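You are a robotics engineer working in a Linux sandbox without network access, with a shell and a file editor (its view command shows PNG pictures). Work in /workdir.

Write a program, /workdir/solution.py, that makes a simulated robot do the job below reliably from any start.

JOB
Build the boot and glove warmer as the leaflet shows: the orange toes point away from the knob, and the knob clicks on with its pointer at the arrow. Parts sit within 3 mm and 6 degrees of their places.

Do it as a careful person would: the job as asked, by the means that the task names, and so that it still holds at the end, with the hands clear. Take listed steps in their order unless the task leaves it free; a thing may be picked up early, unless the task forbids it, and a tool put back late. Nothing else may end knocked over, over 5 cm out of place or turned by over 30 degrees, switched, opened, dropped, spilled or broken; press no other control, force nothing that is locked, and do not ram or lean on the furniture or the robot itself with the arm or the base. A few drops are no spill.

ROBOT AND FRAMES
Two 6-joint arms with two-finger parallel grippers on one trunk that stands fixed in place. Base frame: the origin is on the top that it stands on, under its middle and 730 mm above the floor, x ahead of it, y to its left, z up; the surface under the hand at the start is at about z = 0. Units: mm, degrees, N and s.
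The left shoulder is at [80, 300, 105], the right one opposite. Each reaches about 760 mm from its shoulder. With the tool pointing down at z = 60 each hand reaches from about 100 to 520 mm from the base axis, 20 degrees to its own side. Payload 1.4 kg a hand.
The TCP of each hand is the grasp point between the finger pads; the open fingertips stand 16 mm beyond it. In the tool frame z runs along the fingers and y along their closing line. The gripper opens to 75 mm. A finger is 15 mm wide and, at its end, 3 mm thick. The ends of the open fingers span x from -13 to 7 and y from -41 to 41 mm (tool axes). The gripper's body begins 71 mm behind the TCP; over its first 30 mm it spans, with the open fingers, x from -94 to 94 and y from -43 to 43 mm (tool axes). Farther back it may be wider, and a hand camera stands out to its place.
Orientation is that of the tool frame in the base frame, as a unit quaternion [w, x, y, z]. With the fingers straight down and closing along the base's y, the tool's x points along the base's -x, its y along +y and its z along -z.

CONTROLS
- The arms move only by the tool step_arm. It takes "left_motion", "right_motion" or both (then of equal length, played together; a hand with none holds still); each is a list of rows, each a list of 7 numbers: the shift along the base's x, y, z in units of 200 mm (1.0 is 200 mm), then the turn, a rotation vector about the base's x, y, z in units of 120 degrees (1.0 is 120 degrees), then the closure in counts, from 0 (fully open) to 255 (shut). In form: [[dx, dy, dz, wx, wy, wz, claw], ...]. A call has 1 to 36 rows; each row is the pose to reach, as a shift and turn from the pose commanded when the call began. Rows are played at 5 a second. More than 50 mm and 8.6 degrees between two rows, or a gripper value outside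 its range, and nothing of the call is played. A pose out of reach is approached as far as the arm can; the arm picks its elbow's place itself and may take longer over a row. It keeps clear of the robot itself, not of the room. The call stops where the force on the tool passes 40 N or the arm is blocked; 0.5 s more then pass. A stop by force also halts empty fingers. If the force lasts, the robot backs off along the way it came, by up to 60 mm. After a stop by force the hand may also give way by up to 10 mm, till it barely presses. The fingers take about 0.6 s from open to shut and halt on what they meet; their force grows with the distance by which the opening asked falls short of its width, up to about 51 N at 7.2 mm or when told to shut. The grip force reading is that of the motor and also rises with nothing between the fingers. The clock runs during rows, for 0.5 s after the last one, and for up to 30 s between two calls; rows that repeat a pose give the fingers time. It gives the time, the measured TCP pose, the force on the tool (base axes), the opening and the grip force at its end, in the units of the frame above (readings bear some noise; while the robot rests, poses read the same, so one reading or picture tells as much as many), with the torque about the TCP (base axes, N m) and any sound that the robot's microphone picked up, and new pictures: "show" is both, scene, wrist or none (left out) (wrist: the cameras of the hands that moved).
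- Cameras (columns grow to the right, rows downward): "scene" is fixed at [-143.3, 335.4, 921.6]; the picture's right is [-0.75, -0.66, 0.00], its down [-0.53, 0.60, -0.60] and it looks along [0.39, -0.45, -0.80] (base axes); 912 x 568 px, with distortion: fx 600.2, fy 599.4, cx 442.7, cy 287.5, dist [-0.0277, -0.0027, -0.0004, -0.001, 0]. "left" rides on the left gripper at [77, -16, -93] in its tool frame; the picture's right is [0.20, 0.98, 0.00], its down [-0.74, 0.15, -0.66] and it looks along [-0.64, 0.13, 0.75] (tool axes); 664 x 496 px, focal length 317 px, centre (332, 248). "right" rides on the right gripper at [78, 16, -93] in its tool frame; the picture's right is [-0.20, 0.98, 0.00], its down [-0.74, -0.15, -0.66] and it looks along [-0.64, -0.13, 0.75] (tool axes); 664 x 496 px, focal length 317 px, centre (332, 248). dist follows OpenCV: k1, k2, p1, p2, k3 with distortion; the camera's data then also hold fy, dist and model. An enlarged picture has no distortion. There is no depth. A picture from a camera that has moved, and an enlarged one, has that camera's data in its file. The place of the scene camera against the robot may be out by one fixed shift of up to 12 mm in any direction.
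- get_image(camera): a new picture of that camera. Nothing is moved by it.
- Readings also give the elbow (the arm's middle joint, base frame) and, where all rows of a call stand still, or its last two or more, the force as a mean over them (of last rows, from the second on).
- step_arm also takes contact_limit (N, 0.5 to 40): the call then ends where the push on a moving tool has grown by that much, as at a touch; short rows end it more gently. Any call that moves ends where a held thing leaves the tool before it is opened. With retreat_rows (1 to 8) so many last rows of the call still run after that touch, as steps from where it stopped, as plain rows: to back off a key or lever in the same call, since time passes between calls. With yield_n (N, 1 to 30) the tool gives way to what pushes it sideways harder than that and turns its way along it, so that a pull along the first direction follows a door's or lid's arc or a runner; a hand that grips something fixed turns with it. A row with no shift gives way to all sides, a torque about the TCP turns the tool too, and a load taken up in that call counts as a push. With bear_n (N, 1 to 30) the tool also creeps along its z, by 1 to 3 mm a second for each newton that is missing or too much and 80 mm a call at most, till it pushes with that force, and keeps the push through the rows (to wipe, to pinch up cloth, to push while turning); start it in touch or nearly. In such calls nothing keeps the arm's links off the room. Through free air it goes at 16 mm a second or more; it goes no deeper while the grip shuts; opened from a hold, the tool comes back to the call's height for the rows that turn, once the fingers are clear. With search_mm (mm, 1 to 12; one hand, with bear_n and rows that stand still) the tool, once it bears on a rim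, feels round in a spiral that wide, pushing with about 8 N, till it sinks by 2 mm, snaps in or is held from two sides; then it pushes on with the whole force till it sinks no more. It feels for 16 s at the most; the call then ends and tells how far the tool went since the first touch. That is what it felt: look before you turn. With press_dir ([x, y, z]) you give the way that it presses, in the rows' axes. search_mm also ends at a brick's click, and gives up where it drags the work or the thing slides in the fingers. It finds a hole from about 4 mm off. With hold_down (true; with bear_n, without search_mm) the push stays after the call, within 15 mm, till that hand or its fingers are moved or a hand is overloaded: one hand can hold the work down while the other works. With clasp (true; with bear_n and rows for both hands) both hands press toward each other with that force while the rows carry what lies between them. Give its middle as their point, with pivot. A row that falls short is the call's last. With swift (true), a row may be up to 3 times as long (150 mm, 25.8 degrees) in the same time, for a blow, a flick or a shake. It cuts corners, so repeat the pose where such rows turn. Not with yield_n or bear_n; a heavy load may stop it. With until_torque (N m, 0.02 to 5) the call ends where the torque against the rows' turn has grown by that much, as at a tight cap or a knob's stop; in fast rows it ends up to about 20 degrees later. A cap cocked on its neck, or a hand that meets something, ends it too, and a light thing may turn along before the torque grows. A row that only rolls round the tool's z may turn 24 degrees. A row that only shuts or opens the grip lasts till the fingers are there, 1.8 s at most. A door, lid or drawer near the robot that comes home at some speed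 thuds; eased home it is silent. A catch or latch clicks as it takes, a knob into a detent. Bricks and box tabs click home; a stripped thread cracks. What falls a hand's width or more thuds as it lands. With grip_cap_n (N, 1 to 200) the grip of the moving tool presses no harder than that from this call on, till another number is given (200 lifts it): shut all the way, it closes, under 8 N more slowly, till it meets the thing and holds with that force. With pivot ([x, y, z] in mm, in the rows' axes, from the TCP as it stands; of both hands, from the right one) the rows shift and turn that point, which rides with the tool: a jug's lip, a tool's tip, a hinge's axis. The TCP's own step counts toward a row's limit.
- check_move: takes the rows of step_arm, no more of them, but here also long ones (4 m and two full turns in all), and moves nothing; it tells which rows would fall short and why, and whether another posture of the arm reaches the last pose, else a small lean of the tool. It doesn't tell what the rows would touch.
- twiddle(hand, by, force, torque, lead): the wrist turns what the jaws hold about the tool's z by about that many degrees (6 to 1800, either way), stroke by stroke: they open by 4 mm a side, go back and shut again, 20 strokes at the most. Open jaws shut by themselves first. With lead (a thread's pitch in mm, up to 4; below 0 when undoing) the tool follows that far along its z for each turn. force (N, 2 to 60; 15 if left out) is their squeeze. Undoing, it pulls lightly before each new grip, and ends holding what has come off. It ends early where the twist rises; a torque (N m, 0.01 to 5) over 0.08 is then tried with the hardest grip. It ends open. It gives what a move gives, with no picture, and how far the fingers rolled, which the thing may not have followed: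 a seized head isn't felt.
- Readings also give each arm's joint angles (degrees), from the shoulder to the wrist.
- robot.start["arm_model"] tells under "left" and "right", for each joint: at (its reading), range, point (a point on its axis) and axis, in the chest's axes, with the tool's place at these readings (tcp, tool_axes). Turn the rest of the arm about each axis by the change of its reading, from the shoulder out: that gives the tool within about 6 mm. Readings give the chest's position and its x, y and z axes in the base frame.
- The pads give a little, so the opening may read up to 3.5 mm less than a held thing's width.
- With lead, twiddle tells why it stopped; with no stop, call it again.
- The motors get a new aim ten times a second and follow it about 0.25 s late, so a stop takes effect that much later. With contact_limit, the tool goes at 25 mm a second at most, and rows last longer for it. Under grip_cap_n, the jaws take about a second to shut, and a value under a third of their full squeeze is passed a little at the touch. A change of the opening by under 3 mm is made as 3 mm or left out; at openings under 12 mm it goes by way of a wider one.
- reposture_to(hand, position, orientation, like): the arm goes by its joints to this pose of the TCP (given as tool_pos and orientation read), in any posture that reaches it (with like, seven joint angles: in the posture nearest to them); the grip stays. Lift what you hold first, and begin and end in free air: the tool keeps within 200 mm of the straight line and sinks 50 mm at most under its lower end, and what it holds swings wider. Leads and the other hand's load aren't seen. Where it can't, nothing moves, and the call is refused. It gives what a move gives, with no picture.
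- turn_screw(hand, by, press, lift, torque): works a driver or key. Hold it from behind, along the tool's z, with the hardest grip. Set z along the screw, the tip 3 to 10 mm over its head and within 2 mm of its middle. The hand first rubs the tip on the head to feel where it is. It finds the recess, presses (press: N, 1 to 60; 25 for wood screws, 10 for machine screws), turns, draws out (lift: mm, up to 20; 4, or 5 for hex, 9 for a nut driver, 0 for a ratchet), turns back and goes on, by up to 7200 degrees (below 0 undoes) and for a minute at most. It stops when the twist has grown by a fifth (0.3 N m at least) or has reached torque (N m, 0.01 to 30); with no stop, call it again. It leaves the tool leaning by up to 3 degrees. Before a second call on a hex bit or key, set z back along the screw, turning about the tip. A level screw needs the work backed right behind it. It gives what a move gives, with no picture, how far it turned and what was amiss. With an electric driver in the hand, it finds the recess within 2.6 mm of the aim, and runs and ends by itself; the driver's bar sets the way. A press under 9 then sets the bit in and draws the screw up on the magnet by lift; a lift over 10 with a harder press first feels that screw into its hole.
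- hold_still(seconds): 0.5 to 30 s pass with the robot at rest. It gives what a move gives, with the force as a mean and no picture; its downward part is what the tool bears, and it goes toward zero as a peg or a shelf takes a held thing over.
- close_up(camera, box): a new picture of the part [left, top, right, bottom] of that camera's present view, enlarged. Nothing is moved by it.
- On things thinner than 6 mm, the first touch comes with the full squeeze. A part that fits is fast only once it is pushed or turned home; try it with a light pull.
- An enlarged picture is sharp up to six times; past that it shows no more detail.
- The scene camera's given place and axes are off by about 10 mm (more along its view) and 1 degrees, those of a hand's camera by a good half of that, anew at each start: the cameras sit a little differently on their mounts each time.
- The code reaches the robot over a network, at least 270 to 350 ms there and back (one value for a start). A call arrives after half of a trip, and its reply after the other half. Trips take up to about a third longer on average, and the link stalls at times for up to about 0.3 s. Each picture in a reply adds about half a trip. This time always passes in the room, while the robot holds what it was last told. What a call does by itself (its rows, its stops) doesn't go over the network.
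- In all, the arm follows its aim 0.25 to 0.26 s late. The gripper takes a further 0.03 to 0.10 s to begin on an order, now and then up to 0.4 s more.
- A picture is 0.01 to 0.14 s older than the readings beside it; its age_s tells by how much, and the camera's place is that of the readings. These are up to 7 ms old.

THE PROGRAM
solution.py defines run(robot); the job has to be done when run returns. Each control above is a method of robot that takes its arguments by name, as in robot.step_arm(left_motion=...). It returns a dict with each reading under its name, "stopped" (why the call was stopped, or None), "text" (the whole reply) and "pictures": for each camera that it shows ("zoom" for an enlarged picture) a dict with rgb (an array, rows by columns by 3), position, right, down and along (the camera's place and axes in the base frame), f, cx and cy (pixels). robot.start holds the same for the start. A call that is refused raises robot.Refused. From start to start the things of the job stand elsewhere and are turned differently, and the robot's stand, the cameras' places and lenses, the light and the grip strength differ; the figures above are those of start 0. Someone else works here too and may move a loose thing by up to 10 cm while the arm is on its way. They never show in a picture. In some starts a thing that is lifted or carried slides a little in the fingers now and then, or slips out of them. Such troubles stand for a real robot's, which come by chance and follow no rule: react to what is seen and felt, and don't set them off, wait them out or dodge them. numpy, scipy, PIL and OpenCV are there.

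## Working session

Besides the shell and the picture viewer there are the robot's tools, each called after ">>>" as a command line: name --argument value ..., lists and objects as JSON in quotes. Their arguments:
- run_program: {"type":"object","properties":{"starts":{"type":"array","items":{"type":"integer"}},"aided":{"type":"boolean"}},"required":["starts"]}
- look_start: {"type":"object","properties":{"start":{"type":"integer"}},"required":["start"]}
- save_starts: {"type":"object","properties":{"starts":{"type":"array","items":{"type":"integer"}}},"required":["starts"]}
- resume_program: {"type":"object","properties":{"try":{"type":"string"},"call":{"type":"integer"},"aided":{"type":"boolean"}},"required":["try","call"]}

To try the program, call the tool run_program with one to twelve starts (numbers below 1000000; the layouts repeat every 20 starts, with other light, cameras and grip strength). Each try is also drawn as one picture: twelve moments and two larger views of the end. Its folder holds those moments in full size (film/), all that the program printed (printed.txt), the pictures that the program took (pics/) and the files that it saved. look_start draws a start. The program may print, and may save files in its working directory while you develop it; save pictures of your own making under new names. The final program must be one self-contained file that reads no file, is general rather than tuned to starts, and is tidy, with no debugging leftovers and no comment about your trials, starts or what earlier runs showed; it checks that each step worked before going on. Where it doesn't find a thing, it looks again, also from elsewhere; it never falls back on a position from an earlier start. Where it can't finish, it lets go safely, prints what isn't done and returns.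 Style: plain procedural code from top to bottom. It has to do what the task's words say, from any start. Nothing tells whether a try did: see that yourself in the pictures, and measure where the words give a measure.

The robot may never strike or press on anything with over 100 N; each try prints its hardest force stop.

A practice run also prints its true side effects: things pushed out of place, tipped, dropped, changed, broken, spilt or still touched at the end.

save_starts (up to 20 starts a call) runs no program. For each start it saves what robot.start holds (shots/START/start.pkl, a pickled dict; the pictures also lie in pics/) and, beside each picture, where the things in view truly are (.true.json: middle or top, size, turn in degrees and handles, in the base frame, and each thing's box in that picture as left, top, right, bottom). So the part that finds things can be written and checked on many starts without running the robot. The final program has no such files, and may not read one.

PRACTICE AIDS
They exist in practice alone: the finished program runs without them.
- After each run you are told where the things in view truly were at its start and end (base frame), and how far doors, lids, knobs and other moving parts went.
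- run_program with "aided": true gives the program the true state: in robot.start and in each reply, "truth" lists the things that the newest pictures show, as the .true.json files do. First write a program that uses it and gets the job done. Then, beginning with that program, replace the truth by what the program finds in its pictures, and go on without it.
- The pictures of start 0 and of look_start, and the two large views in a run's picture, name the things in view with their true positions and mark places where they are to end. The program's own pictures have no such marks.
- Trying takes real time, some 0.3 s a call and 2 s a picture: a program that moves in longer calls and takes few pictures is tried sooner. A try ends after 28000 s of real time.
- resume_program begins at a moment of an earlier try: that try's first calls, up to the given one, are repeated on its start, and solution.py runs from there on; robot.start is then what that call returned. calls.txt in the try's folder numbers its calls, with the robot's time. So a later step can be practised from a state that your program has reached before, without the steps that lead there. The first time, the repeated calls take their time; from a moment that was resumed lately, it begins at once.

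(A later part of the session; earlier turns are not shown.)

View /workdir/tmp/b.png

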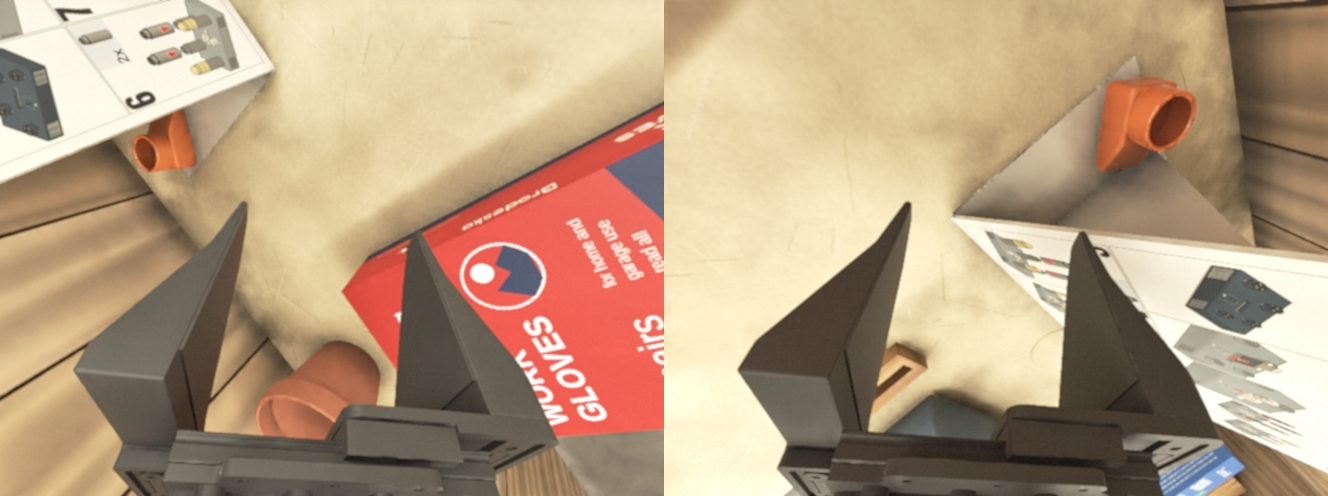

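```bash
cd /workdir && wc -l src/*.py && cat build.sh
```

```text
[ctx7] run 014 (60-63,69,70,72,73 aided): 60,61,70,72,73 OK; 62 boot twisted 7deg then lost; 63 boot (35,-106) not found; 69 held up/boot (10,180)
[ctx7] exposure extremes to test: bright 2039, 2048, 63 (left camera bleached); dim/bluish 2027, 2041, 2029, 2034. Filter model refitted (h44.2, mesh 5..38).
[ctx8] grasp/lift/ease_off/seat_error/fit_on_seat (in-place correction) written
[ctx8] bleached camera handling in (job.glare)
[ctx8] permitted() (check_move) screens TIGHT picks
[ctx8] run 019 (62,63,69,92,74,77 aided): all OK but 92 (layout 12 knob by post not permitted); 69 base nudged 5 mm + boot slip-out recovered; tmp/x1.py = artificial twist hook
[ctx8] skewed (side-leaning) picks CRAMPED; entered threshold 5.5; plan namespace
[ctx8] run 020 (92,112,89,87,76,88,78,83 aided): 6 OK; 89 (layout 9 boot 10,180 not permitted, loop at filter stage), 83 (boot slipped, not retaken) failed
   233 src/a_geom.py
   197 src/b_models.py
   361 src/c_vision.py
   324 src/d_detect.py
   331 src/e_motion.py
   509 src/f_task.py
   170 src/z_debug.py
  2125 total
#!/bin/bash
# ./build.sh            final program;   ./build.sh dbg [extra.py ...]   with tracing and overrides
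cd /workdir
if [ "$1" = dbg ]; then shift; cat src/[a-f]_*.py src/z_debug.py "$@" > solution.py; else cat src/[a-f]_*.py > solution.py; fi
cat src/[a-f]_*.py > dev/lib.py
python3 -m py_compile solution.py
```

```bash
cd /workdir && cat src/e_motion.py
```

```text
# ---------------------------------------------------------------- keeping clear
# The moving arm is covered by balls (x, y, z, radius). The robot won't let them enter certain zones round its
# stand and its upper arms; each zone is a rounded box (pose, half sizes, radius) in the frame of the readings.

FINGER_BALLS = [(3, 2, 11, 6), (4, 4, -4, 6.5), (-10, 2, 7, 6.5), (2, 9, -27, 9), (-32, 5, -24, 13),
                (1, 17, -53, 12), (-45, 13, -55, 17), (-82, 16, -58, 14)]
BODY_BALLS = [(x, y, -81, 20) for x in (-6, -90) for y in (-22, 22)] + [(-44, 0, -115, 36), (-44, 0, -150, 33)]
ARM_BALLS = [(1, (0, 0, z), 46) for z in (110, 160, 210, 264)] + [(2, (x, 0, 55), 44) for x in (20, 75, 130, 185)] + [
    (3, (0, 0, 0), 48), (4, (0, 0, 0), 48)]
STAND_ZONES = [(shift(61, y, 0), (31, 106, 56), 0) for y in (300, -300)] + [
    (shift(-3, 0, 0), (0, 11, 30), 40), (shift(-80, 0, 322) @ rot_y(-19), (0, 0, 255), 20)]
ARM_ZONES = [(shift(-4, 0, 16), (4, 2, 22), 44), (shift(0, 0, 130), (4, 5, 130), 28)]
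FOREIGN_HEIGHTS = (125, 200, 280)
PARKED = np.array([-95.0, 0, 80, 64, 90, 0])


def hand_balls(hand, opening):
    camera = [(81, 18 * SIDE[hand], -100, 17), (89, 19 * SIDE[hand], -112, 17), (45, 10 * SIDE[hand], -102, 13)]
    fingers = [(x, s * (opening / 2 + y), z, r) for x, y, z, r in FINGER_BALLS for s in (1, -1)]
    return np.array(fingers + camera + BODY_BALLS)


def held_balls(held):
    """Balls that cover the part in the hand, in the tool's frame."""
    form = SHAPES[held.kind]
    radius = (form.high - form.low).min() / 2
    spans = [np.linspace(low + radius, high - radius, 1 + int((high - low - 2 * radius) / radius + 0.9))
             for low, high in zip(form.low, form.high)]
    centres = np.stack(np.meshgrid(*spans), axis=-1).reshape(-1, 3)
    return np.c_[apply(held.pose, centres), np.full(len(centres), 1.3 * radius)]


def holds_part(job, hand):
    return job.held is not None and job.held.hand == hand


def moving_balls(job, hand):
    balls = hand_balls(hand, job.opening[hand])
    return np.vstack([balls, held_balls(job.held)]) if holds_part(job, hand) else balls


def foreign_map(job):
    """Cells taken by wide things that are no part of the job: where no table was seen and no part stands."""
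    unknown = ~job.bare & (MAP_POINTS[..., 0] > 170) & ~footprints(table_bodies(job, doubtful=False), 8)
    unknown = cv2.morphologyEx(unknown.astype(np.uint8), cv2.MORPH_CLOSE, np.ones((5, 5)))
    return cv2.morphologyEx(unknown, cv2.MORPH_OPEN, np.ones((25, 25))) > 0


def surroundings(job, hand, but=None, parked=False):
    """What this arm has to keep clear of. Foreign things are taken to be the taller the farther off they are."""
    other_q = PARKED if parked else job.q[OTHER[hand]]
    bodies = table_bodies(job, but) + (placed(thing_pose(job.state, but), but.extras) if but else [])
    bodies.append((shape(arm_shape(true_links(job.state, OTHER[hand], other_q), True).pieces[2:]), np.eye(4)))
    foreign = foreign_map(job)
    free = [~foreign | (MAP_POINTS[..., 0] < start) for start in (0, 485, 530)]
    fields = [CELL * np.minimum(cv2.distanceTransform(cells.astype(np.uint8), cv2.DIST_L2, 5), 999) for cells in free]
    return SimpleNamespace(bodies=bodies, fields=fields, other_q=other_q)


def room_around(scene, points, table=True):
    """Distance from each point to the nearest obstacle, correct up to some 100 mm."""
    cells = cells_of(points)
    room = points[:, 2].copy() if table else np.full(len(points), 999.0)
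    for field, height in zip(scene.fields, FOREIGN_HEIGHTS):
        room = np.minimum(room, np.hypot(field[cells], np.maximum(points[:, 2] - height, 0)))
    tree = cKDTree(points, balanced_tree=False, compact_nodes=False)
    for form, T in scene.bodies:
        for part in form.pieces:
            near = np.array(tree.query_ball_point(apply(T, part.centre), part.radius + 90), int)
            near = near[np.linalg.norm(points[near] - apply(T, part.centre), axis=1) - part.radius < room[near]]
            beyond = apply(inverse(T), points[near]).astype(np.float32) @ FACETS.T.astype(np.float32)
            room[near] = np.minimum(room[near], (beyond - part.reach.astype(np.float32)).max(1, initial=-99))
    return room


def room_to_zones(zones, frame, points):
    gaps = []
    for T, half, radius in zones:
        beyond = abs(apply(inverse(frame @ T), points)) - half
        gaps.append(np.linalg.norm(np.maximum(beyond, 0), axis=-1) + np.minimum(beyond.max(-1), 0) - radius)
    return np.min(gaps, axis=0)


def clearances(job, hand, q, balls, scene):
    """Gap to the nearest obstacle for each row of joint readings and each ball of the hand and the arm."""
    def centres(links):
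        return np.concatenate([apply(links[-1], balls[:, :3])] + [apply(links[link], [at]) for link, at, _ in ARM_BALLS], axis=1)

    links = link_poses(hand, q)
    read, other = centres(links), link_poses(OTHER[hand], scene.other_q)
    room = np.minimum(room_to_zones(STAND_ZONES, np.eye(4), read), room_to_zones(ARM_ZONES, other[1], read))
    room[:, :len(balls)] = np.minimum(room[:, :len(balls)], room_to_zones(ARM_ZONES, links[1], read[:, :len(balls)]))
    room = np.minimum(room - 5, room_around(scene, centres(true_links(job.state, hand, q)).reshape(-1, 3)).reshape(room.shape))
    return room - np.r_[balls[:, 3], [radius for _, _, radius in ARM_BALLS]]


def refused(job, hand, q):
    """Whether these joint readings are close to some that the arm has failed to reach."""
    return np.any(np.abs(q[..., None, :] - job.refused[hand]).max(-1) < 6, axis=-1)


def refuse(job, hand, q):
    job.refused[hand] = np.vstack([job.refused[hand], q])
    raise Trouble(f'the {hand} arm was held up on its way')


def stop_costs(job, hand, stops, balls, scene, margin):
    """Cost of each series of tool poses, given along the first axis; infinite where one can't be taken."""
    q = joints_for(job.state, hand, stops)
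    room = np.where(refused(job, hand, q), -99, joint_room(q)).min(0)
    costs = np.full(room.shape, np.inf)
    fine = room > margin
    if fine.any():
        gaps = clearances(job, hand, q[:, fine].reshape(-1, 6), balls, scene)
        gaps = gaps.reshape(len(stops), fine.sum(), -1).min(0)
        twisted = np.abs(q[0][fine][:, 4:] - (90, 0)) @ (0.012, 0.005)
        cramped = 3 * np.exp(-gaps / 7).sum(1) + 2 * np.maximum(-gaps.min(1), 0) + 4 * np.exp(-room[fine] / 5)
        costs[fine] = np.where(gaps.min(1) > margin - 3, cramped + twisted, np.inf)
    return costs


def raised_joints(job, hand, q, rise):
    """The same hand position higher up, with the fingers leaning outward as far as that takes."""
    T = true_tool(job.state, hand, q)
    outward = rot_z(SIDE[hand] * q[0])
    leaning = outward @ rot_y(-np.arange(0, 70, 5)) @ inverse(outward)
    options = joints_for(job.state, hand, shift(*T[:3, 3] + (0, 0, rise)) @ leaning @ shift(*-T[:3, 3]) @ T)
    return options[joint_room(options) > 2][:1]


def overhead(q):
    """Joint readings that hold the hand high above the table, with the arm and the hand turned as at q."""
    return np.array([q[0], -15, 95, 60, 90, q[5]])


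def find_route(job, hand, goal):
    """Joint readings from the present ones to the goal, between which the arm can move evenly."""
    start, scene = job.q[hand], surroundings(job, hand)
    balls = moving_balls(job, hand)
    nodes = [start, goal] + [q for end in (start, goal) for rise in (50, 120, 210) for q in raised_joints(job, hand, end, rise)]
    nodes += [overhead(q) for q in np.linspace(start, goal, 3)]
    random = np.random.default_rng(0)
    for _ in range(3):
        points = np.array(nodes[:2] + [q for q in nodes[2:] if not refused(job, hand, q)])
        first, second = np.triu_indices(len(points), 1)
        legs = points[first] + np.linspace(0, 1, 26)[:, None, None] * (points[second] - points[first])
        gaps = clearances(job, hand, legs.reshape(-1, 6), balls, scene).reshape(*legs.shape[:2], -1)
        allowed = np.minimum(gaps[[0, -1], 0].min(0) - 2, 4)
        tools = true_tool(job.state, hand, legs)
        lengths = np.sum(np.tensordot((1, 3), gap(tools[1:], tools[:-1]), 1), axis=0)
        graph = np.zeros((len(points), len(points)))
        graph[first, second] = (40 + lengths) * (1 + 25 * np.exp(-gaps.min(2) / 12).mean(0)) * np.all(gaps > allowed, axis=(0, 2))
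        previous = dijkstra(graph, False, 1, return_predecessors=True)[1]
        if previous[0] >= 0:
            route = [0]
            while route[-1] != 1:
                route.append(previous[route[-1]])
            return points[route]
        guesses = points[random.integers(len(points), size=60)] + random.normal(size=(60, 6)) * (15, 15, 15, 20, 20, 30)
        guesses = guesses[joint_room(guesses) > 2]
        nodes += list(guesses[np.argsort(-clearances(job, hand, guesses, balls, scene).min(1))[:8]])
    raise Trouble(f'the {hand} arm has no clear way')


# ---------------------------------------------------------------- moving and looking

def note_reply(job, reply):
    job.reply = reply
    job.q = {hand: read_joints(reply, hand) for hand in SIDE}
    return reply


def motion(job, hand, poses):
    """The argument of a call that takes the tool's pose reading through these poses."""
    now = tool_pose(hand, job.q[hand])
    shifts = (poses[:, :3, 3] - now[:3, 3]) / 200
    turns = Rotation.from_matrix(poses[:, :3, :3] @ now[:3, :3].T).as_rotvec(degrees=True) / 120
    closure = 255 if job.gripping[hand] else round(255 * (1 - job.opening[hand] / 75))
    return {hand + '_motion': np.c_[shifts, turns, np.full(len(poses), closure)].tolist()}


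def permitted(job, hand, tool):
    """Ask the robot whether it will let the arm come down to a pose near its own body, with the other arm parked."""
    travel(job, hand, job.q[hand])
    descent = joints_for(job.state, hand, shift(0, 0, [30, 15, 0]) @ tool)
    corners = [job.q[hand], overhead(job.q[hand]), overhead(descent[0]), descent[0]]
    way = np.vstack([np.linspace(a, b, 10, endpoint=False) for a, b in zip(corners, corners[1:])] + [descent])
    short = job.robot.check_move(**motion(job, hand, tool_pose(hand, way))).get(f'{hand} hand would fall short', '')
    if str(len(way)) not in str(short).split('(')[0]:
        return True
    job.refused[hand] = np.vstack([job.refused[hand], descent[-1]])
    return False


def play_rows(job, hand, poses, **options):
    try:
        reply = note_reply(job, job.robot.step_arm(**motion(job, hand, poses), **options))
    except job.robot.Refused as refusal:
        raise Trouble(f'a move of the {hand} arm was refused: {refusal}') from refusal
    job.heard += str(reply.get('heard', ''))
    if job.held and reply[job.held.hand + '_grip_width'] < job.held.width - 6:
        job.hints.append(held_pose(job)[:3, 3])
        kind, job.held = job.held.kind, None
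        raise Trouble(f'the {kind} slipped out of the fingers')
    return reply


def stay(job, hand, rows, **options):
    return play_rows(job, hand, np.array([tool_pose(hand, job.q[hand])] * rows), **options)


def follow(job, hand, route):
    """Move evenly in the joints from each set of readings to the next."""
    job.play[hand] = np.zeros(6)
    for goal in route:
        fine = tool_pose(hand, np.linspace(job.q[hand], goal, 41))
        distance, angle = gap(fine[1:], fine[:-1])
        steps = int(40 * max(distance.max() / 40, angle.max() / 7.5)) + 1
        poses = tool_pose(hand, np.linspace(job.q[hand], goal, steps + 1)[1:])
        for chunk in np.array_split(poses, 1 + (steps - 1) // 22):
            if play_rows(job, hand, chunk)['stopped'] or gap(tool_pose(hand, job.q[hand]), chunk[-1])[0] > 25:
                refuse(job, hand, goal)


def travel(job, hand, goal):
    """Go to these joint readings by a clear way, with the other arm parked."""
    for arm, q in ((OTHER[hand], PARKED), (hand, goal)):
        if abs(job.q[arm] - q).max() > (8 if arm != hand else 0.3):
            follow(job, arm, find_route(job, arm, q)[1:])


def hand_pose(job, hand):
    return true_tool(job.state, hand, job.q[hand] + job.play[hand])


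def held_pose(job):
    return hand_pose(job, job.held.hand) @ job.held.pose


def slide(job, hand, T, step=20, **options):
    """Move the tool in a straight line to the true pose T, by so many mm a row."""
    q = joints_for(job.state, hand, T) - job.play[hand]
    if joint_room(q) < -1.5:
        raise Trouble(f'a pose is out of the {hand} arm\'s reach')
    now = tool_pose(hand, job.q[hand])
    twist = to_twist(inverse(now) @ tool_pose(hand, q))
    steps = min(36, 1 + int(max(np.linalg.norm(twist[:3]) / step, np.linalg.norm(twist[3:]) / 5)))
    return play_rows(job, hand, now @ from_twist(np.linspace(0, 1, steps + 1)[1:, None] * twist), **options)


def reach(job, hand, T, within, step, point=(0, 0, 0)):
    """Slide the tool to the pose T and correct it until this point of it is so near its place."""
    for _ in range(5):
        slide(job, hand, T, step)
        now = hand_pose(job, hand)
        if np.linalg.norm((apply(now, point) - apply(T, point)) * (1, 1, 0.4)) < within and gap(now, T)[1] < 0.5 + within:
            return
    if gap(now, T)[0] > 5:
        refuse(job, hand, joints_for(job.state, hand, T))


def take_view(job, hand):
    return make_view(stay(job, hand, 1, show='wrist')['pictures'][hand], job.reply, hand)


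def look(job, hand):
    """Take a picture with this hand and study it."""
    view = take_view(job, hand)
    if holds_part(job, hand):
        measure_held(job, view)
    view.seen = study(job, view)
    job.play[hand] = view.q - job.q[hand]
    return view


def look_at(job, spot):
    """Look steeply down at a point from close by, with the hand that can do so best."""
    count, options = 1500, []
    turns = rot_z(job.random.uniform(0, 360, count)) @ rot_x(job.random.uniform(-30, 30, count)) @ rot_y(
        job.random.uniform(-10, 50, count)) @ TOOL_DOWN
    sights = np.c_[job.random.uniform((-0.65, -0.45), (0.65, -0.3), (count, 2)), np.ones(count)]
    for hand in SIDE:
        targets = apply(true_mount(job.state, hand), sights * job.random.uniform(200, 270, (count, 1)))
        tools = shift(*(spot - np.einsum('nij,nj->ni', turns[:, :3, :3], targets)).T) @ turns
        rays = apply(tools, MOUNT[hand][:3, 3]) - spot
        slant = np.degrees(np.arccos(rays[:, 2] / np.linalg.norm(rays, axis=1)))
        costs = stop_costs(job, hand, tools[None], moving_balls(job, hand), surroundings(job, hand, parked=True), 6)
        costs += 0.1 * slant + 0.2 * np.maximum(175 - tools[:, 2, 3], 0)
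        if holds_part(job, hand):
            costs += np.where(abs(sights[:, 0]) > 0.5, 3 + 0.2 * np.maximum(215 - tools[:, 2, 3], 0), np.inf)
        options.append((costs.min() + job.glare[hand] + job.random.uniform(0, 3), hand, tools[costs.argmin()]))
    cost, hand, tool = min(options, key=lambda option: option[0])
    if cost == np.inf:
        return None
    if not holds_part(job, hand):
        job.opening[hand], job.gripping[hand] = 75, False
    travel(job, hand, joints_for(job.state, hand, tool))
    return look(job, hand)


def likeliest_spot(job):
    """Where to search next: near where a thing was last known, else where no table was seen amid bare table."""
    x, y = MAP_POINTS[..., 0], MAP_POINTS[..., 1]
    promise = 0.2 + 60 * ~job.bare * cv2.blur(job.bare.astype(float), (41, 41)) ** 2
    for hint in job.hints:
        promise += 100 * np.exp(-np.hypot(x - hint[0], y - hint[1]) / 60) + 4 * (np.hypot(x - hint[0], y - hint[1]) < 300)
    promise *= (x > -80) & (x < 560) & (abs(y) < 820) & ~footprints(table_bodies(job) + [(STAND, np.eye(4))], 6)
    best = cv2.GaussianBlur(promise * np.where(foreign_map(job), 0.02, 1) * 0.05 ** job.searched, (0, 0), 6).argmax()
    job.searched += np.hypot(x - x.flat[best], y - y.flat[best]) < 40
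    return np.array([x.flat[best], y.flat[best], 25])


def find_all(job):
    """Look round until every thing is surely placed."""
    for _ in range(40):
        if not any(missing(job, kind) > 0 for kind in NEEDED):
            job.hints, job.searched[:] = [], 0
            job.base = next(thing for thing in job.things if thing.kind == 'base')
            return
        doubtful = next((thing for thing in job.things if thing.unsure and thing.eye is not None), None)
        if doubtful is None:
            view = look_at(job, likeliest_spot(job))
            job.searched += view.covered if view else 0
            continue
        look_at(job, middle_of(job, doubtful))
        if doubtful.unsure and doubtful is job.base:
            job.hints.append(middle_of(job, doubtful))
            doubtful.eye = None
        elif doubtful.unsure and doubtful in job.things:
            forget(job, doubtful)
    raise Failure('not found: ' + ', '.join(kind for kind in NEEDED if missing(job, kind) > 0))
```

```bash
cd /workdir && sed -n 1,420p src/f_task.py
```

```text
# ---------------------------------------------------------------- choosing how to hold a part
# A hold is the tool's pose in the part's frame. For each kind of part, in the leaflet's order: its holds with
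# their widths and penalties, the turns that leave it the same, how deep it goes onto its seats, those seats
# in the base's frame, and the pushes that are tried to get it home.

def grips(frame, width, sides, tilts, back=0.0, rise=0.0, penalty=0.0):
    """Holds across the frame's y, from these sides and at these tilts, with the TCP so far short of its origin."""
    leaning = shift(0, 0, rise * np.cos(np.radians(tilts))) @ rot_y(-np.array(tilts))
    holds = frame @ rot_z(np.array(sides))[:, None] @ leaning @ TOOL_DOWN @ shift(0, 0, -back)
    return [(hold, width, penalty) for hold in holds.reshape(-1, 4, 4)]


def part_facts(holds, turns, depth, seats, pushes=(10, 16)):
    holds, widths, penalties = map(np.array, zip(*holds))
    return SimpleNamespace(holds=holds, widths=widths, penalties=penalties, turns=rot_z(np.array(turns)),
                           depth=depth, seats=seats, pushes=pushes)


def seats_at(places, height):
    return [shift(x, y, height) for x, y in places]


AROUND, TILTS = np.arange(0, 360, 15), np.r_[-180:-48:12, -48:72:6, 72:180:12]
PARTS = {
    'filter': part_facts(grips(shift(0, 0, 61), 12, [90], np.r_[-36:70:6])
                         + grips(shift(0, 0, 55), 30, [0], [-108, -90, -72, -60, -54, -48, 48, 54, 60, 72, 90, 108], 13),
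                         [0, 180], 40, [shift(SLOT_X, 0, 20)], (16, 22, 28, 30)),
    'knob': part_facts(grips(shift(0, 0, 9), 30, AROUND, TILTS, 8, 3)
                       + grips(shift(0, 0, 13), 30, AROUND + 7.5, np.r_[-12:48:6], 11, penalty=6),
                       [0], 11.5, [shift(SHAFT_X, 0, DECK) @ rot_z(180)], (16, 22, 28, 30)),
    'short tube': part_facts(grips(shift(0, 0, 50), 42, [0], TILTS), AROUND, 18, seats_at(FRONT_SEATS + REAR_SEATS, DECK)),
    'glove nozzle': part_facts(grips(shift(0, 0, 20), 42, [0], TILTS), AROUND, 18, seats_at(FRONT_SEATS, DECK + 70)),
    'long tube': part_facts(grips(shift(0, 0, 72), 42, [0], TILTS), AROUND, 18, seats_at(REAR_SEATS, DECK + 70)),
    'boot nozzle': part_facts(grips(shift(0, 0, 36), 42, [0, 180], TILTS)
                              + grips(shift(25, 0, 42), 42, [0, 180], TILTS, penalty=8)
                              + grips(shift(42, 0, 47), 42, [0, 180], TILTS, penalty=16)
                              + grips(shift(-12, 0, 46), 42, [0, 180], TILTS, penalty=12)
                              + grips(shift(0, 0, 12), 42, [0, 180], [-138, -132, -126, 126, 132, 138], penalty=8)
                              + grips(shift(0, 0, 28) @ rot_x(90), 56, [0, 180], np.r_[-180:180:6], 9),
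                              [0], 18, seats_at(REAR_SEATS, DECK + 170)),
}
HOVER = 18
CRAMPED = [(3, 0), (0, 0), (0.5, 8), (0.5, -8), (1.5, 16), (1.5, -16)]


def opening_for(width, margin=3):
    return min(width + 10 + 4 * margin, 75)


def station_costs(job, hand, kind, places, holds, widths, scene, margin=3, skew=0, sink=0):
    """For each place of a part and each hold, the cost of working there and the best pose of the tool.

    With a skew the hand leans sideways by so many degrees. To push, the arm must be free to sink by so many mm.
    """
    part = PARTS[kind]
    tools = np.array(places)[:, None, None] @ part.turns[:, None] @ holds
    costs = np.full(tools.shape[:3], np.inf)
    for width in set(widths):
        chosen = (abs(tools[..., 2, 1]) < 0.14) & (tools[..., 2, 2] < -0.3) & (widths == width)
        stops = shift(0, 0, [[0], [part.depth + HOVER]]) @ tools[chosen] @ rot_x(skew)
        balls = hand_balls(hand, opening_for(width, margin))
        costs[chosen] = stop_costs(job, hand, stops, balls, scene, margin)
        if sink:
            empty = SimpleNamespace(bodies=[], fields=[], other_q=scene.other_q)
            costs[chosen] += np.minimum(stop_costs(job, hand, shift(0, 0, -sink) @ stops[:1], balls, empty, 0) / 2, 12)
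    costs += 0.02 * lean(tools @ TOOL_DOWN) + (25 if sink else 5) * np.maximum(tools[..., 2, 0], 0)
    return costs.min(1), np.take_along_axis(tools, costs.argmin(1)[:, None, :, None, None], 1)[:, 0]


def seat_costs(job, hand, kind, holds, widths, margin=3):
    seats, scene = thing_pose(job.state, job.base) @ np.array(job.seats[kind]), surroundings(job, hand, parked=True)
    return station_costs(job, hand, kind, seats, holds, widths, scene, margin, sink=0.5 * PARTS[kind].pushes[-1])


def later_scene(job, hand, kind, but=None):
    """The surroundings as they will be once all parts up to this kind are fitted."""
    scene, kinds = surroundings(job, hand, but, parked=True), list(PARTS)
    scene.bodies += [(SHAPES[fitted], thing_pose(job.state, job.base) @ seat)
                     for fitted in kinds[:kinds.index(kind) + 1] for seat in job.seats[fitted]]
    return scene


def hemmed_in(job, thing):
    """Whether no hand will get at this part when its turn comes, as the warmer grows beside it."""
    part, place = PARTS[thing.kind], thing_pose(job.state, thing)
    return all(station_costs(job, hand, thing.kind, [place], part.holds, part.widths,
                             later_scene(job, hand, thing.kind, thing))[0].min() == np.inf for hand in SIDE)


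def free_places(job, kind, stances):
    """A choice of poses in which a part could be stood on the table or, from a fallen stance, be laid there.

    With each pose comes the spot where the part then rests: its x, y, heading and stance.
    """
    form, scene, places, spots = SHAPES[kind], surroundings(job, 'left', parked=True), [], []
    scene.bodies.append((STAND, np.eye(4)))
    laid = [stance for stance in stances if stance[2, 2] < 0.9]
    if laid:
        laid += resting(kind, rot_y([20, 93, 108])) if kind == 'knob' else STANCES[kind][1:2]
    for stance in [np.eye(4)] + laid:
        x, y, turn, roll = job.random.uniform((90, -480, 0, 0), (440, 480, 360, 360 * form.round), (900, 4)).T
        radius = np.linalg.norm(apply(stance, form.points)[:, :2], axis=1).max()
        free = np.flatnonzero(room_around(scene, np.c_[x, y, np.full(len(x), 10)], False) > radius + 22)
        settled = min(STANCES[kind], key=lambda other: abs(other - stance).sum())
        for k in free[:60 if form.round and stance[2, 2] == 1 else 400]:
            places.append(shift(x[k], y[k], 0) @ rot_z(turn[k]) @ stance @ rot_z(roll[k]))
            spots.append((x[k], y[k], turn[k], settled))
    return np.array(places), spots


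def costs_to_go(job, kind, places):
    """What it costs to bring the part home, if need be by way of these places: from each hold, and from each place."""
    part, there, from_hold = PARTS[kind], {}, {}
    for hand in SIDE:
        there[hand] = station_costs(job, hand, kind, places, part.holds, part.widths, later_scene(job, hand, kind))[0]
        from_hold[hand] = seat_costs(job, hand, kind, part.holds, part.widths)[0].min(0)
    for _ in range(4):
        from_place = np.min([(there[hand] + from_hold[hand] + part.penalties).min(1) for hand in SIDE], axis=0) + 10
        from_hold = {hand: np.minimum(from_hold[hand], (there[hand] + from_place[:, None]).min(0)) for hand in SIDE}
    return from_hold, from_place


def best_pick(job, things, ahead, margin=3, skew=0):
    """The cheapest way to take one of these things, given the costs that lie ahead of each hold."""
    kind, options = things[0].kind, []
    part = PARTS[kind]
    for hand in SIDE:
        for thing in things:
            place, scene = thing_pose(job.state, thing), surroundings(job, hand, thing, parked=True)
            costs, tools = station_costs(job, hand, kind, [place], part.holds, part.widths, scene, margin, skew)
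            setbacks = (sum(thing.failures.values()) + thing.failures[hand]) * job.random.uniform(3, 5, len(part.holds))
            costs = costs[0] + part.penalties + ahead[hand] + setbacks + job.glare[hand] + 0.4 * abs(skew) + 3 - margin
            best = costs.argmin()
            options.append(SimpleNamespace(cost=costs[best], thing=thing, hand=hand, hold=inverse(place) @ tools[0, best],
                                           width=part.widths[best], margin=margin, skew=skew))
    return min(options, key=lambda option: option.cost)


def choose_pick(job, things):
    """Among things of one kind, the pick that leads to a seat most easily: directly, by way of the table, or cramped."""
    kind = things[0].kind
    direct = {hand: seat_costs(job, hand, kind, PARTS[kind].holds, PARTS[kind].widths)[0].min(0) for hand in SIDE}
    plan = best_pick(job, things, direct)
    if plan.cost < 28:
        return plan
    ahead = costs_to_go(job, kind, free_places(job, kind, [thing.stance for thing in things])[0])[0]
    plan = best_pick(job, things, ahead)
    if plan.cost < 45:
        return plan
    for _ in range(12):
        plan = min((best_pick(job, things, ahead, margin, skew) for margin, skew in CRAMPED), key=lambda option: option.cost)
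        if plan.cost == np.inf:
            break
        if permitted(job, plan.hand, thing_pose(job.state, plan.thing) @ plan.hold @ rot_x(plan.skew)):
            return plan
    job.refused = {hand: np.zeros((0, 6)) for hand in SIDE}
    for thing in things:
        forget(job, thing)
    raise Trouble(f'no hand can take a {kind}')


def choose_seat(job):
    """The number of the seat that the held part gets to best, and its pose there; or None if it has to be held anew."""
    held = job.held
    costs, tools = seat_costs(job, held.hand, held.kind, inverse(held.pose)[None], np.array([held.width]), 0.5)
    return (costs.argmin(), tools[costs.argmin(), 0] @ held.pose) if costs.min() < 50 and held.tries > 0 else None


def choose_place(job):
    """The pose on the table from which the held part is best taken again, and the spot where it will rest."""
    held, scene = job.held, surroundings(job, job.held.hand, parked=True)
    places, spots = free_places(job, held.kind, [held.stance])
    costs, tools = station_costs(job, held.hand, held.kind, places, inverse(held.pose)[None], np.array([held.width]), scene, 0.5)
    costs = costs[:, 0] + np.minimum(costs_to_go(job, held.kind, places)[1], 400)
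    if costs.min() == np.inf:
        raise Trouble(f'there is no place to put the {held.kind}')
    return tools[costs.argmin(), 0] @ held.pose, spots[costs.argmin()]


# ---------------------------------------------------------------- handling a part

def standoff(job, hand, kind, place, tool):
    """A height over a grip at which the fingers clear the part, or as near to that as the arm can."""
    least = PARTS[kind].depth + HOVER
    heights = np.linspace(least, max(least, apply(place, SHAPES[kind].points)[:, 2].max() - tool[2, 3] + 36), 8)
    within = joint_room(joints_for(job.state, hand, shift(0, 0, heights) @ tool)) > 2
    return heights[within].max(initial=least)


def draw_back(job, hand, kind, place, width):
    """Open the fingers and lift them clear of the part at this place."""
    job.held, job.opening[hand], job.gripping[hand] = None, opening_for(width), False
    stay(job, hand, 3)
    tool = hand_pose(job, hand)
    slide(job, hand, shift(0, 0, standoff(job, hand, kind, place, tool)) @ tool, 15)


def grasp(job, plan):
    """Grip a thing. Returns whether it was still in its place and the fingers closed on it as they should."""
    thing, kind, hand, hold, width = plan.thing, plan.thing.kind, plan.hand, plan.hold, plan.width
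    planned, aim = thing_pose(job.state, thing), hold @ rot_x(plan.skew)
    height = standoff(job, hand, kind, planned, planned @ aim)
    thing.failures[hand] += 1
    job.opening[hand], job.gripping[hand] = opening_for(width, plan.margin), False
    travel(job, hand, joints_for(job.state, hand, shift(0, 0, height) @ planned @ aim))
    for height in (height - 18, 0):
        seen = look(job, hand).seen
        if thing not in seen or max(gap(planned, thing_pose(job.state, thing))) > 12:
            thing.unsure |= thing not in seen
            return False
        reach(job, hand, shift(0, 0, height) @ thing_pose(job.state, thing) @ aim, 1.5, 15)
    look(job, hand)
    place = thing_pose(job.state, thing)
    slip = to_twist(inverse(hand_pose(job, hand)) @ place @ aim) * (1, 0, 1, 0, 1, 0)
    job.gripping[hand] = True
    if not -4.5 < stay(job, hand, 5)[hand + '_grip_width'] - width < 2:
        draw_back(job, hand, kind, place, width)
        return False
    job.held = SimpleNamespace(kind=kind, hand=hand, width=width, pose=from_twist(slip) @ inverse(hold),
                               unslipped=inverse(hold), seen=False, stance=thing.stance, tries=0 if plan.skew else 2)
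    job.opening[hand] = width
    if thing.extras:
        thing.kind, thing.stance, thing.extras, thing.unsure = 'rest', np.eye(4), [], False
    elif thing in job.things:
        job.things.remove(thing)
    return True


def lift(job, height, step=5):
    """Aim the held part so many mm higher."""
    slide(job, job.held.hand, shift(0, 0, height) @ hand_pose(job, job.held.hand), step)


def pick(job, plan):
    if grasp(job, plan):
        lift(job, PARTS[job.held.kind].depth + HOVER, 12)
        look(job, plan.hand)


def bring(job, goal, within, step=10):
    """Move the held part in a straight line to this pose."""
    reach(job, job.held.hand, goal @ inverse(job.held.pose), within, step, job.held.pose[:3, 3])


def carry(job, goal):
    travel(job, job.held.hand, joints_for(job.state, job.held.hand, goal @ inverse(job.held.pose)))
    look(job, job.held.hand)


def press(job, force, rows, **options):
    """Push the held part straight down."""
    stay(job, job.held.hand, rows, bear_n=force, press_dir=[0, 0, -1], **options)


def ease_off(job):
    """Take the push off the held part, so that the hand doesn't lurch when the fingers open."""
    def load():
        return job.reply[job.held.hand + '_ft_force'][2]

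    if load() > 7:
        press(job, 1, 8)
    for _ in range(5):
        before = held_pose(job)[2, 3]
        if load() > 2.5:
            lift(job, 3.5)
        if load() <= 2.5 or held_pose(job)[2, 3] - before > 1.2:
            return


def leave(job, kind, *spot):
    """Note that a part has been left at this spot."""
    thing = add_thing(job, kind, *spot, (3, 3, 3))
    thing.unsure = False
    job.things.append(thing)
    return thing


def set_down(job, goal, spot):
    """Put the held part on the table."""
    held = job.held
    carry(job, shift(0, 0, PARTS[held.kind].depth + HOVER) @ goal)
    bring(job, shift(0, 0, 8) @ goal, 1.5)
    look(job, held.hand)
    bring(job, shift(0, 0, 2) @ goal, 1.5, 4)
    press(job, 2, 4)
    ease_off(job)
    leave(job, held.kind, *spot)
    draw_back(job, held.hand, held.kind, goal, held.width)
    look(job, held.hand)


def twisted(kind, error):
    return abs(heading(error)) if len(PARTS[kind].turns) <= 2 else 0


def push_home(job, seat):
    """Line the held part up over its seat, given in the base's frame, and push it on. Returns whether it is home."""
    held, part = job.held, PARTS[job.held.kind]

    def above(height):
        return thing_pose(job.state, job.base) @ shift(0, 0, height) @ seat

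    def error():
        return inverse(above(0)) @ held_pose(job)

    def height():
        return error()[2, 3]

    def entered():
        return -5 < height() < part.depth - 5.5 and np.linalg.norm(error()[:2, 3]) < 15

    def home():
        return 'snap' in job.heard if held.kind == 'knob' else height() < (0 if held.kind == 'filter' else 2)

    planned = above(0)
    if not entered():
        carry(job, above(part.depth + HOVER))
    for _ in range(4):
        if not entered():
            if job.base.unsure or gap(planned, above(0))[0] > 12 or not held.seen:
                return False
            bring(job, above(part.depth + 7), 1.2)
            look(job, held.hand)
            bring(job, above(part.depth + 3), 0.8, 3)
            job.heard = ''
            lift(job, part.depth - 9.5 - height(), 4)
        if entered():
            lift(job, max(-2.5 - height(), -16))
        else:
            press(job, 8, 6)
        if not entered():
            press(job, 12, 5, search_mm=3)
        for force in part.pushes:
            if entered() and not home():
                press(job, force, 8)
        ease_off(job)
        measure_held(job, take_view(job, held.hand))
        if lean(error()) > 3.5 and entered():
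            slide(job, held.hand, above(height()) @ inverse(held.pose))
            lift(job, -2 - height())
        if entered() and height() < 3.5 and (held.kind != 'knob' or home()):
            if twisted(held.kind, error()) > 2:
                slide(job, held.hand, held_pose(job) @ rot_z(-heading(error())) @ inverse(held.pose))
            return True
        lift(job, part.depth + 10 - height(), 6)
        look(job, held.hand)
    return False


def sits_well(kind, error):
    return error is not None and error[2, 3] < 3 and lean(error) < 5 and twisted(kind, error) < 4.5


def seat_error(job, hand, kind, seat):
    """How a part sits against its seat, or None if it isn't there. Only a fault is looked at again from elsewhere."""
    error = measure_seated(job, look(job, hand), kind, seat)
    for _ in range(2):
        if sits_well(kind, error):
            break
        view = look_at(job, apply(thing_pose(job.state, job.base) @ seat, SHAPES[kind].middle))
        again = measure_seated(job, view, kind, seat) if view else None
        error = error if again is None else again
    return error


def fit_on_seat(job, number, goal):
    """Put the held part on the seat with this number, where it has this pose, let go and correct it if need be."""
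    kind, hand, width = job.held.kind, job.held.hand, job.held.width
    seat = inverse(thing_pose(job.state, job.base)) @ goal
    for _ in range(3):
        if not push_home(job, seat):
            job.held.tries -= 1
            return
        hold, filled = inverse(job.held.unslipped), job.seats[kind].pop(number)
        job.done.append(kind)
        job.base.extras.append((SHAPES[kind], seat))
        draw_back(job, hand, kind, goal, width)
        error = seat_error(job, hand, kind, seat)
        if sits_well(kind, error):
            return
        del job.done[-1], job.base.extras[-1]
        job.seats[kind].insert(number, filled)
        if error is None:
            job.hints.append(goal[:3, 3])
            break
        place = thing_pose(job.state, job.base) @ seat @ error
        thing = leave(job, kind, *place[:2, 3], heading(place), shift(0, 0, place[2, 3]))
        if not grasp(job, SimpleNamespace(thing=thing, hand=hand, hold=hold, width=width, margin=3, skew=0)):
            break
        look(job, hand)
    raise Trouble(f'the {kind} is not on its seat')


# ---------------------------------------------------------------- the job

SURVEY = np.array([[-14.0, -43, 111, 82, 107, -88], [14, -25, 119, 40, 25, 106], [19, -21, 116, 66, 33, 101],
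                   [-64, -8, 97, 55, 51, 99], [-89, -40, 113, 82, 67, 105], [-130, -29, 101, 81, 57, 112]])


def study_survey(job, views):
    """Calibrate on these views and find in them as many of the things as they show."""
    for hand in SIDE:
        own = [view for view in views if view.hand == hand]
        for view in own:
            calibrate_on_fingers(job, view)
        table = table_colour(job, own)
        job.charts[hand], job.glare[hand] = colour_chart(table), max(table[2] - 200, 0) / 25
    for _ in range(2):
        job.bare[:] = False
        for view in sorted(views, key=lambda view: job.glare[view.hand]):
            study(job, view)


def survey(job):
    """Look over the whole table with both hands, from high above everything on it."""
    views = []
    for hand in SIDE:
        x, y, _ = tool_pose(hand, job.q[hand])[:3, 3]
        raised = shift(x, y, 200) @ rot_z(SIDE[hand] * job.q[hand][0]) @ rot_y(-22) @ TOOL_DOWN
        follow(job, hand, [solve_joints(hand, raised)])
```

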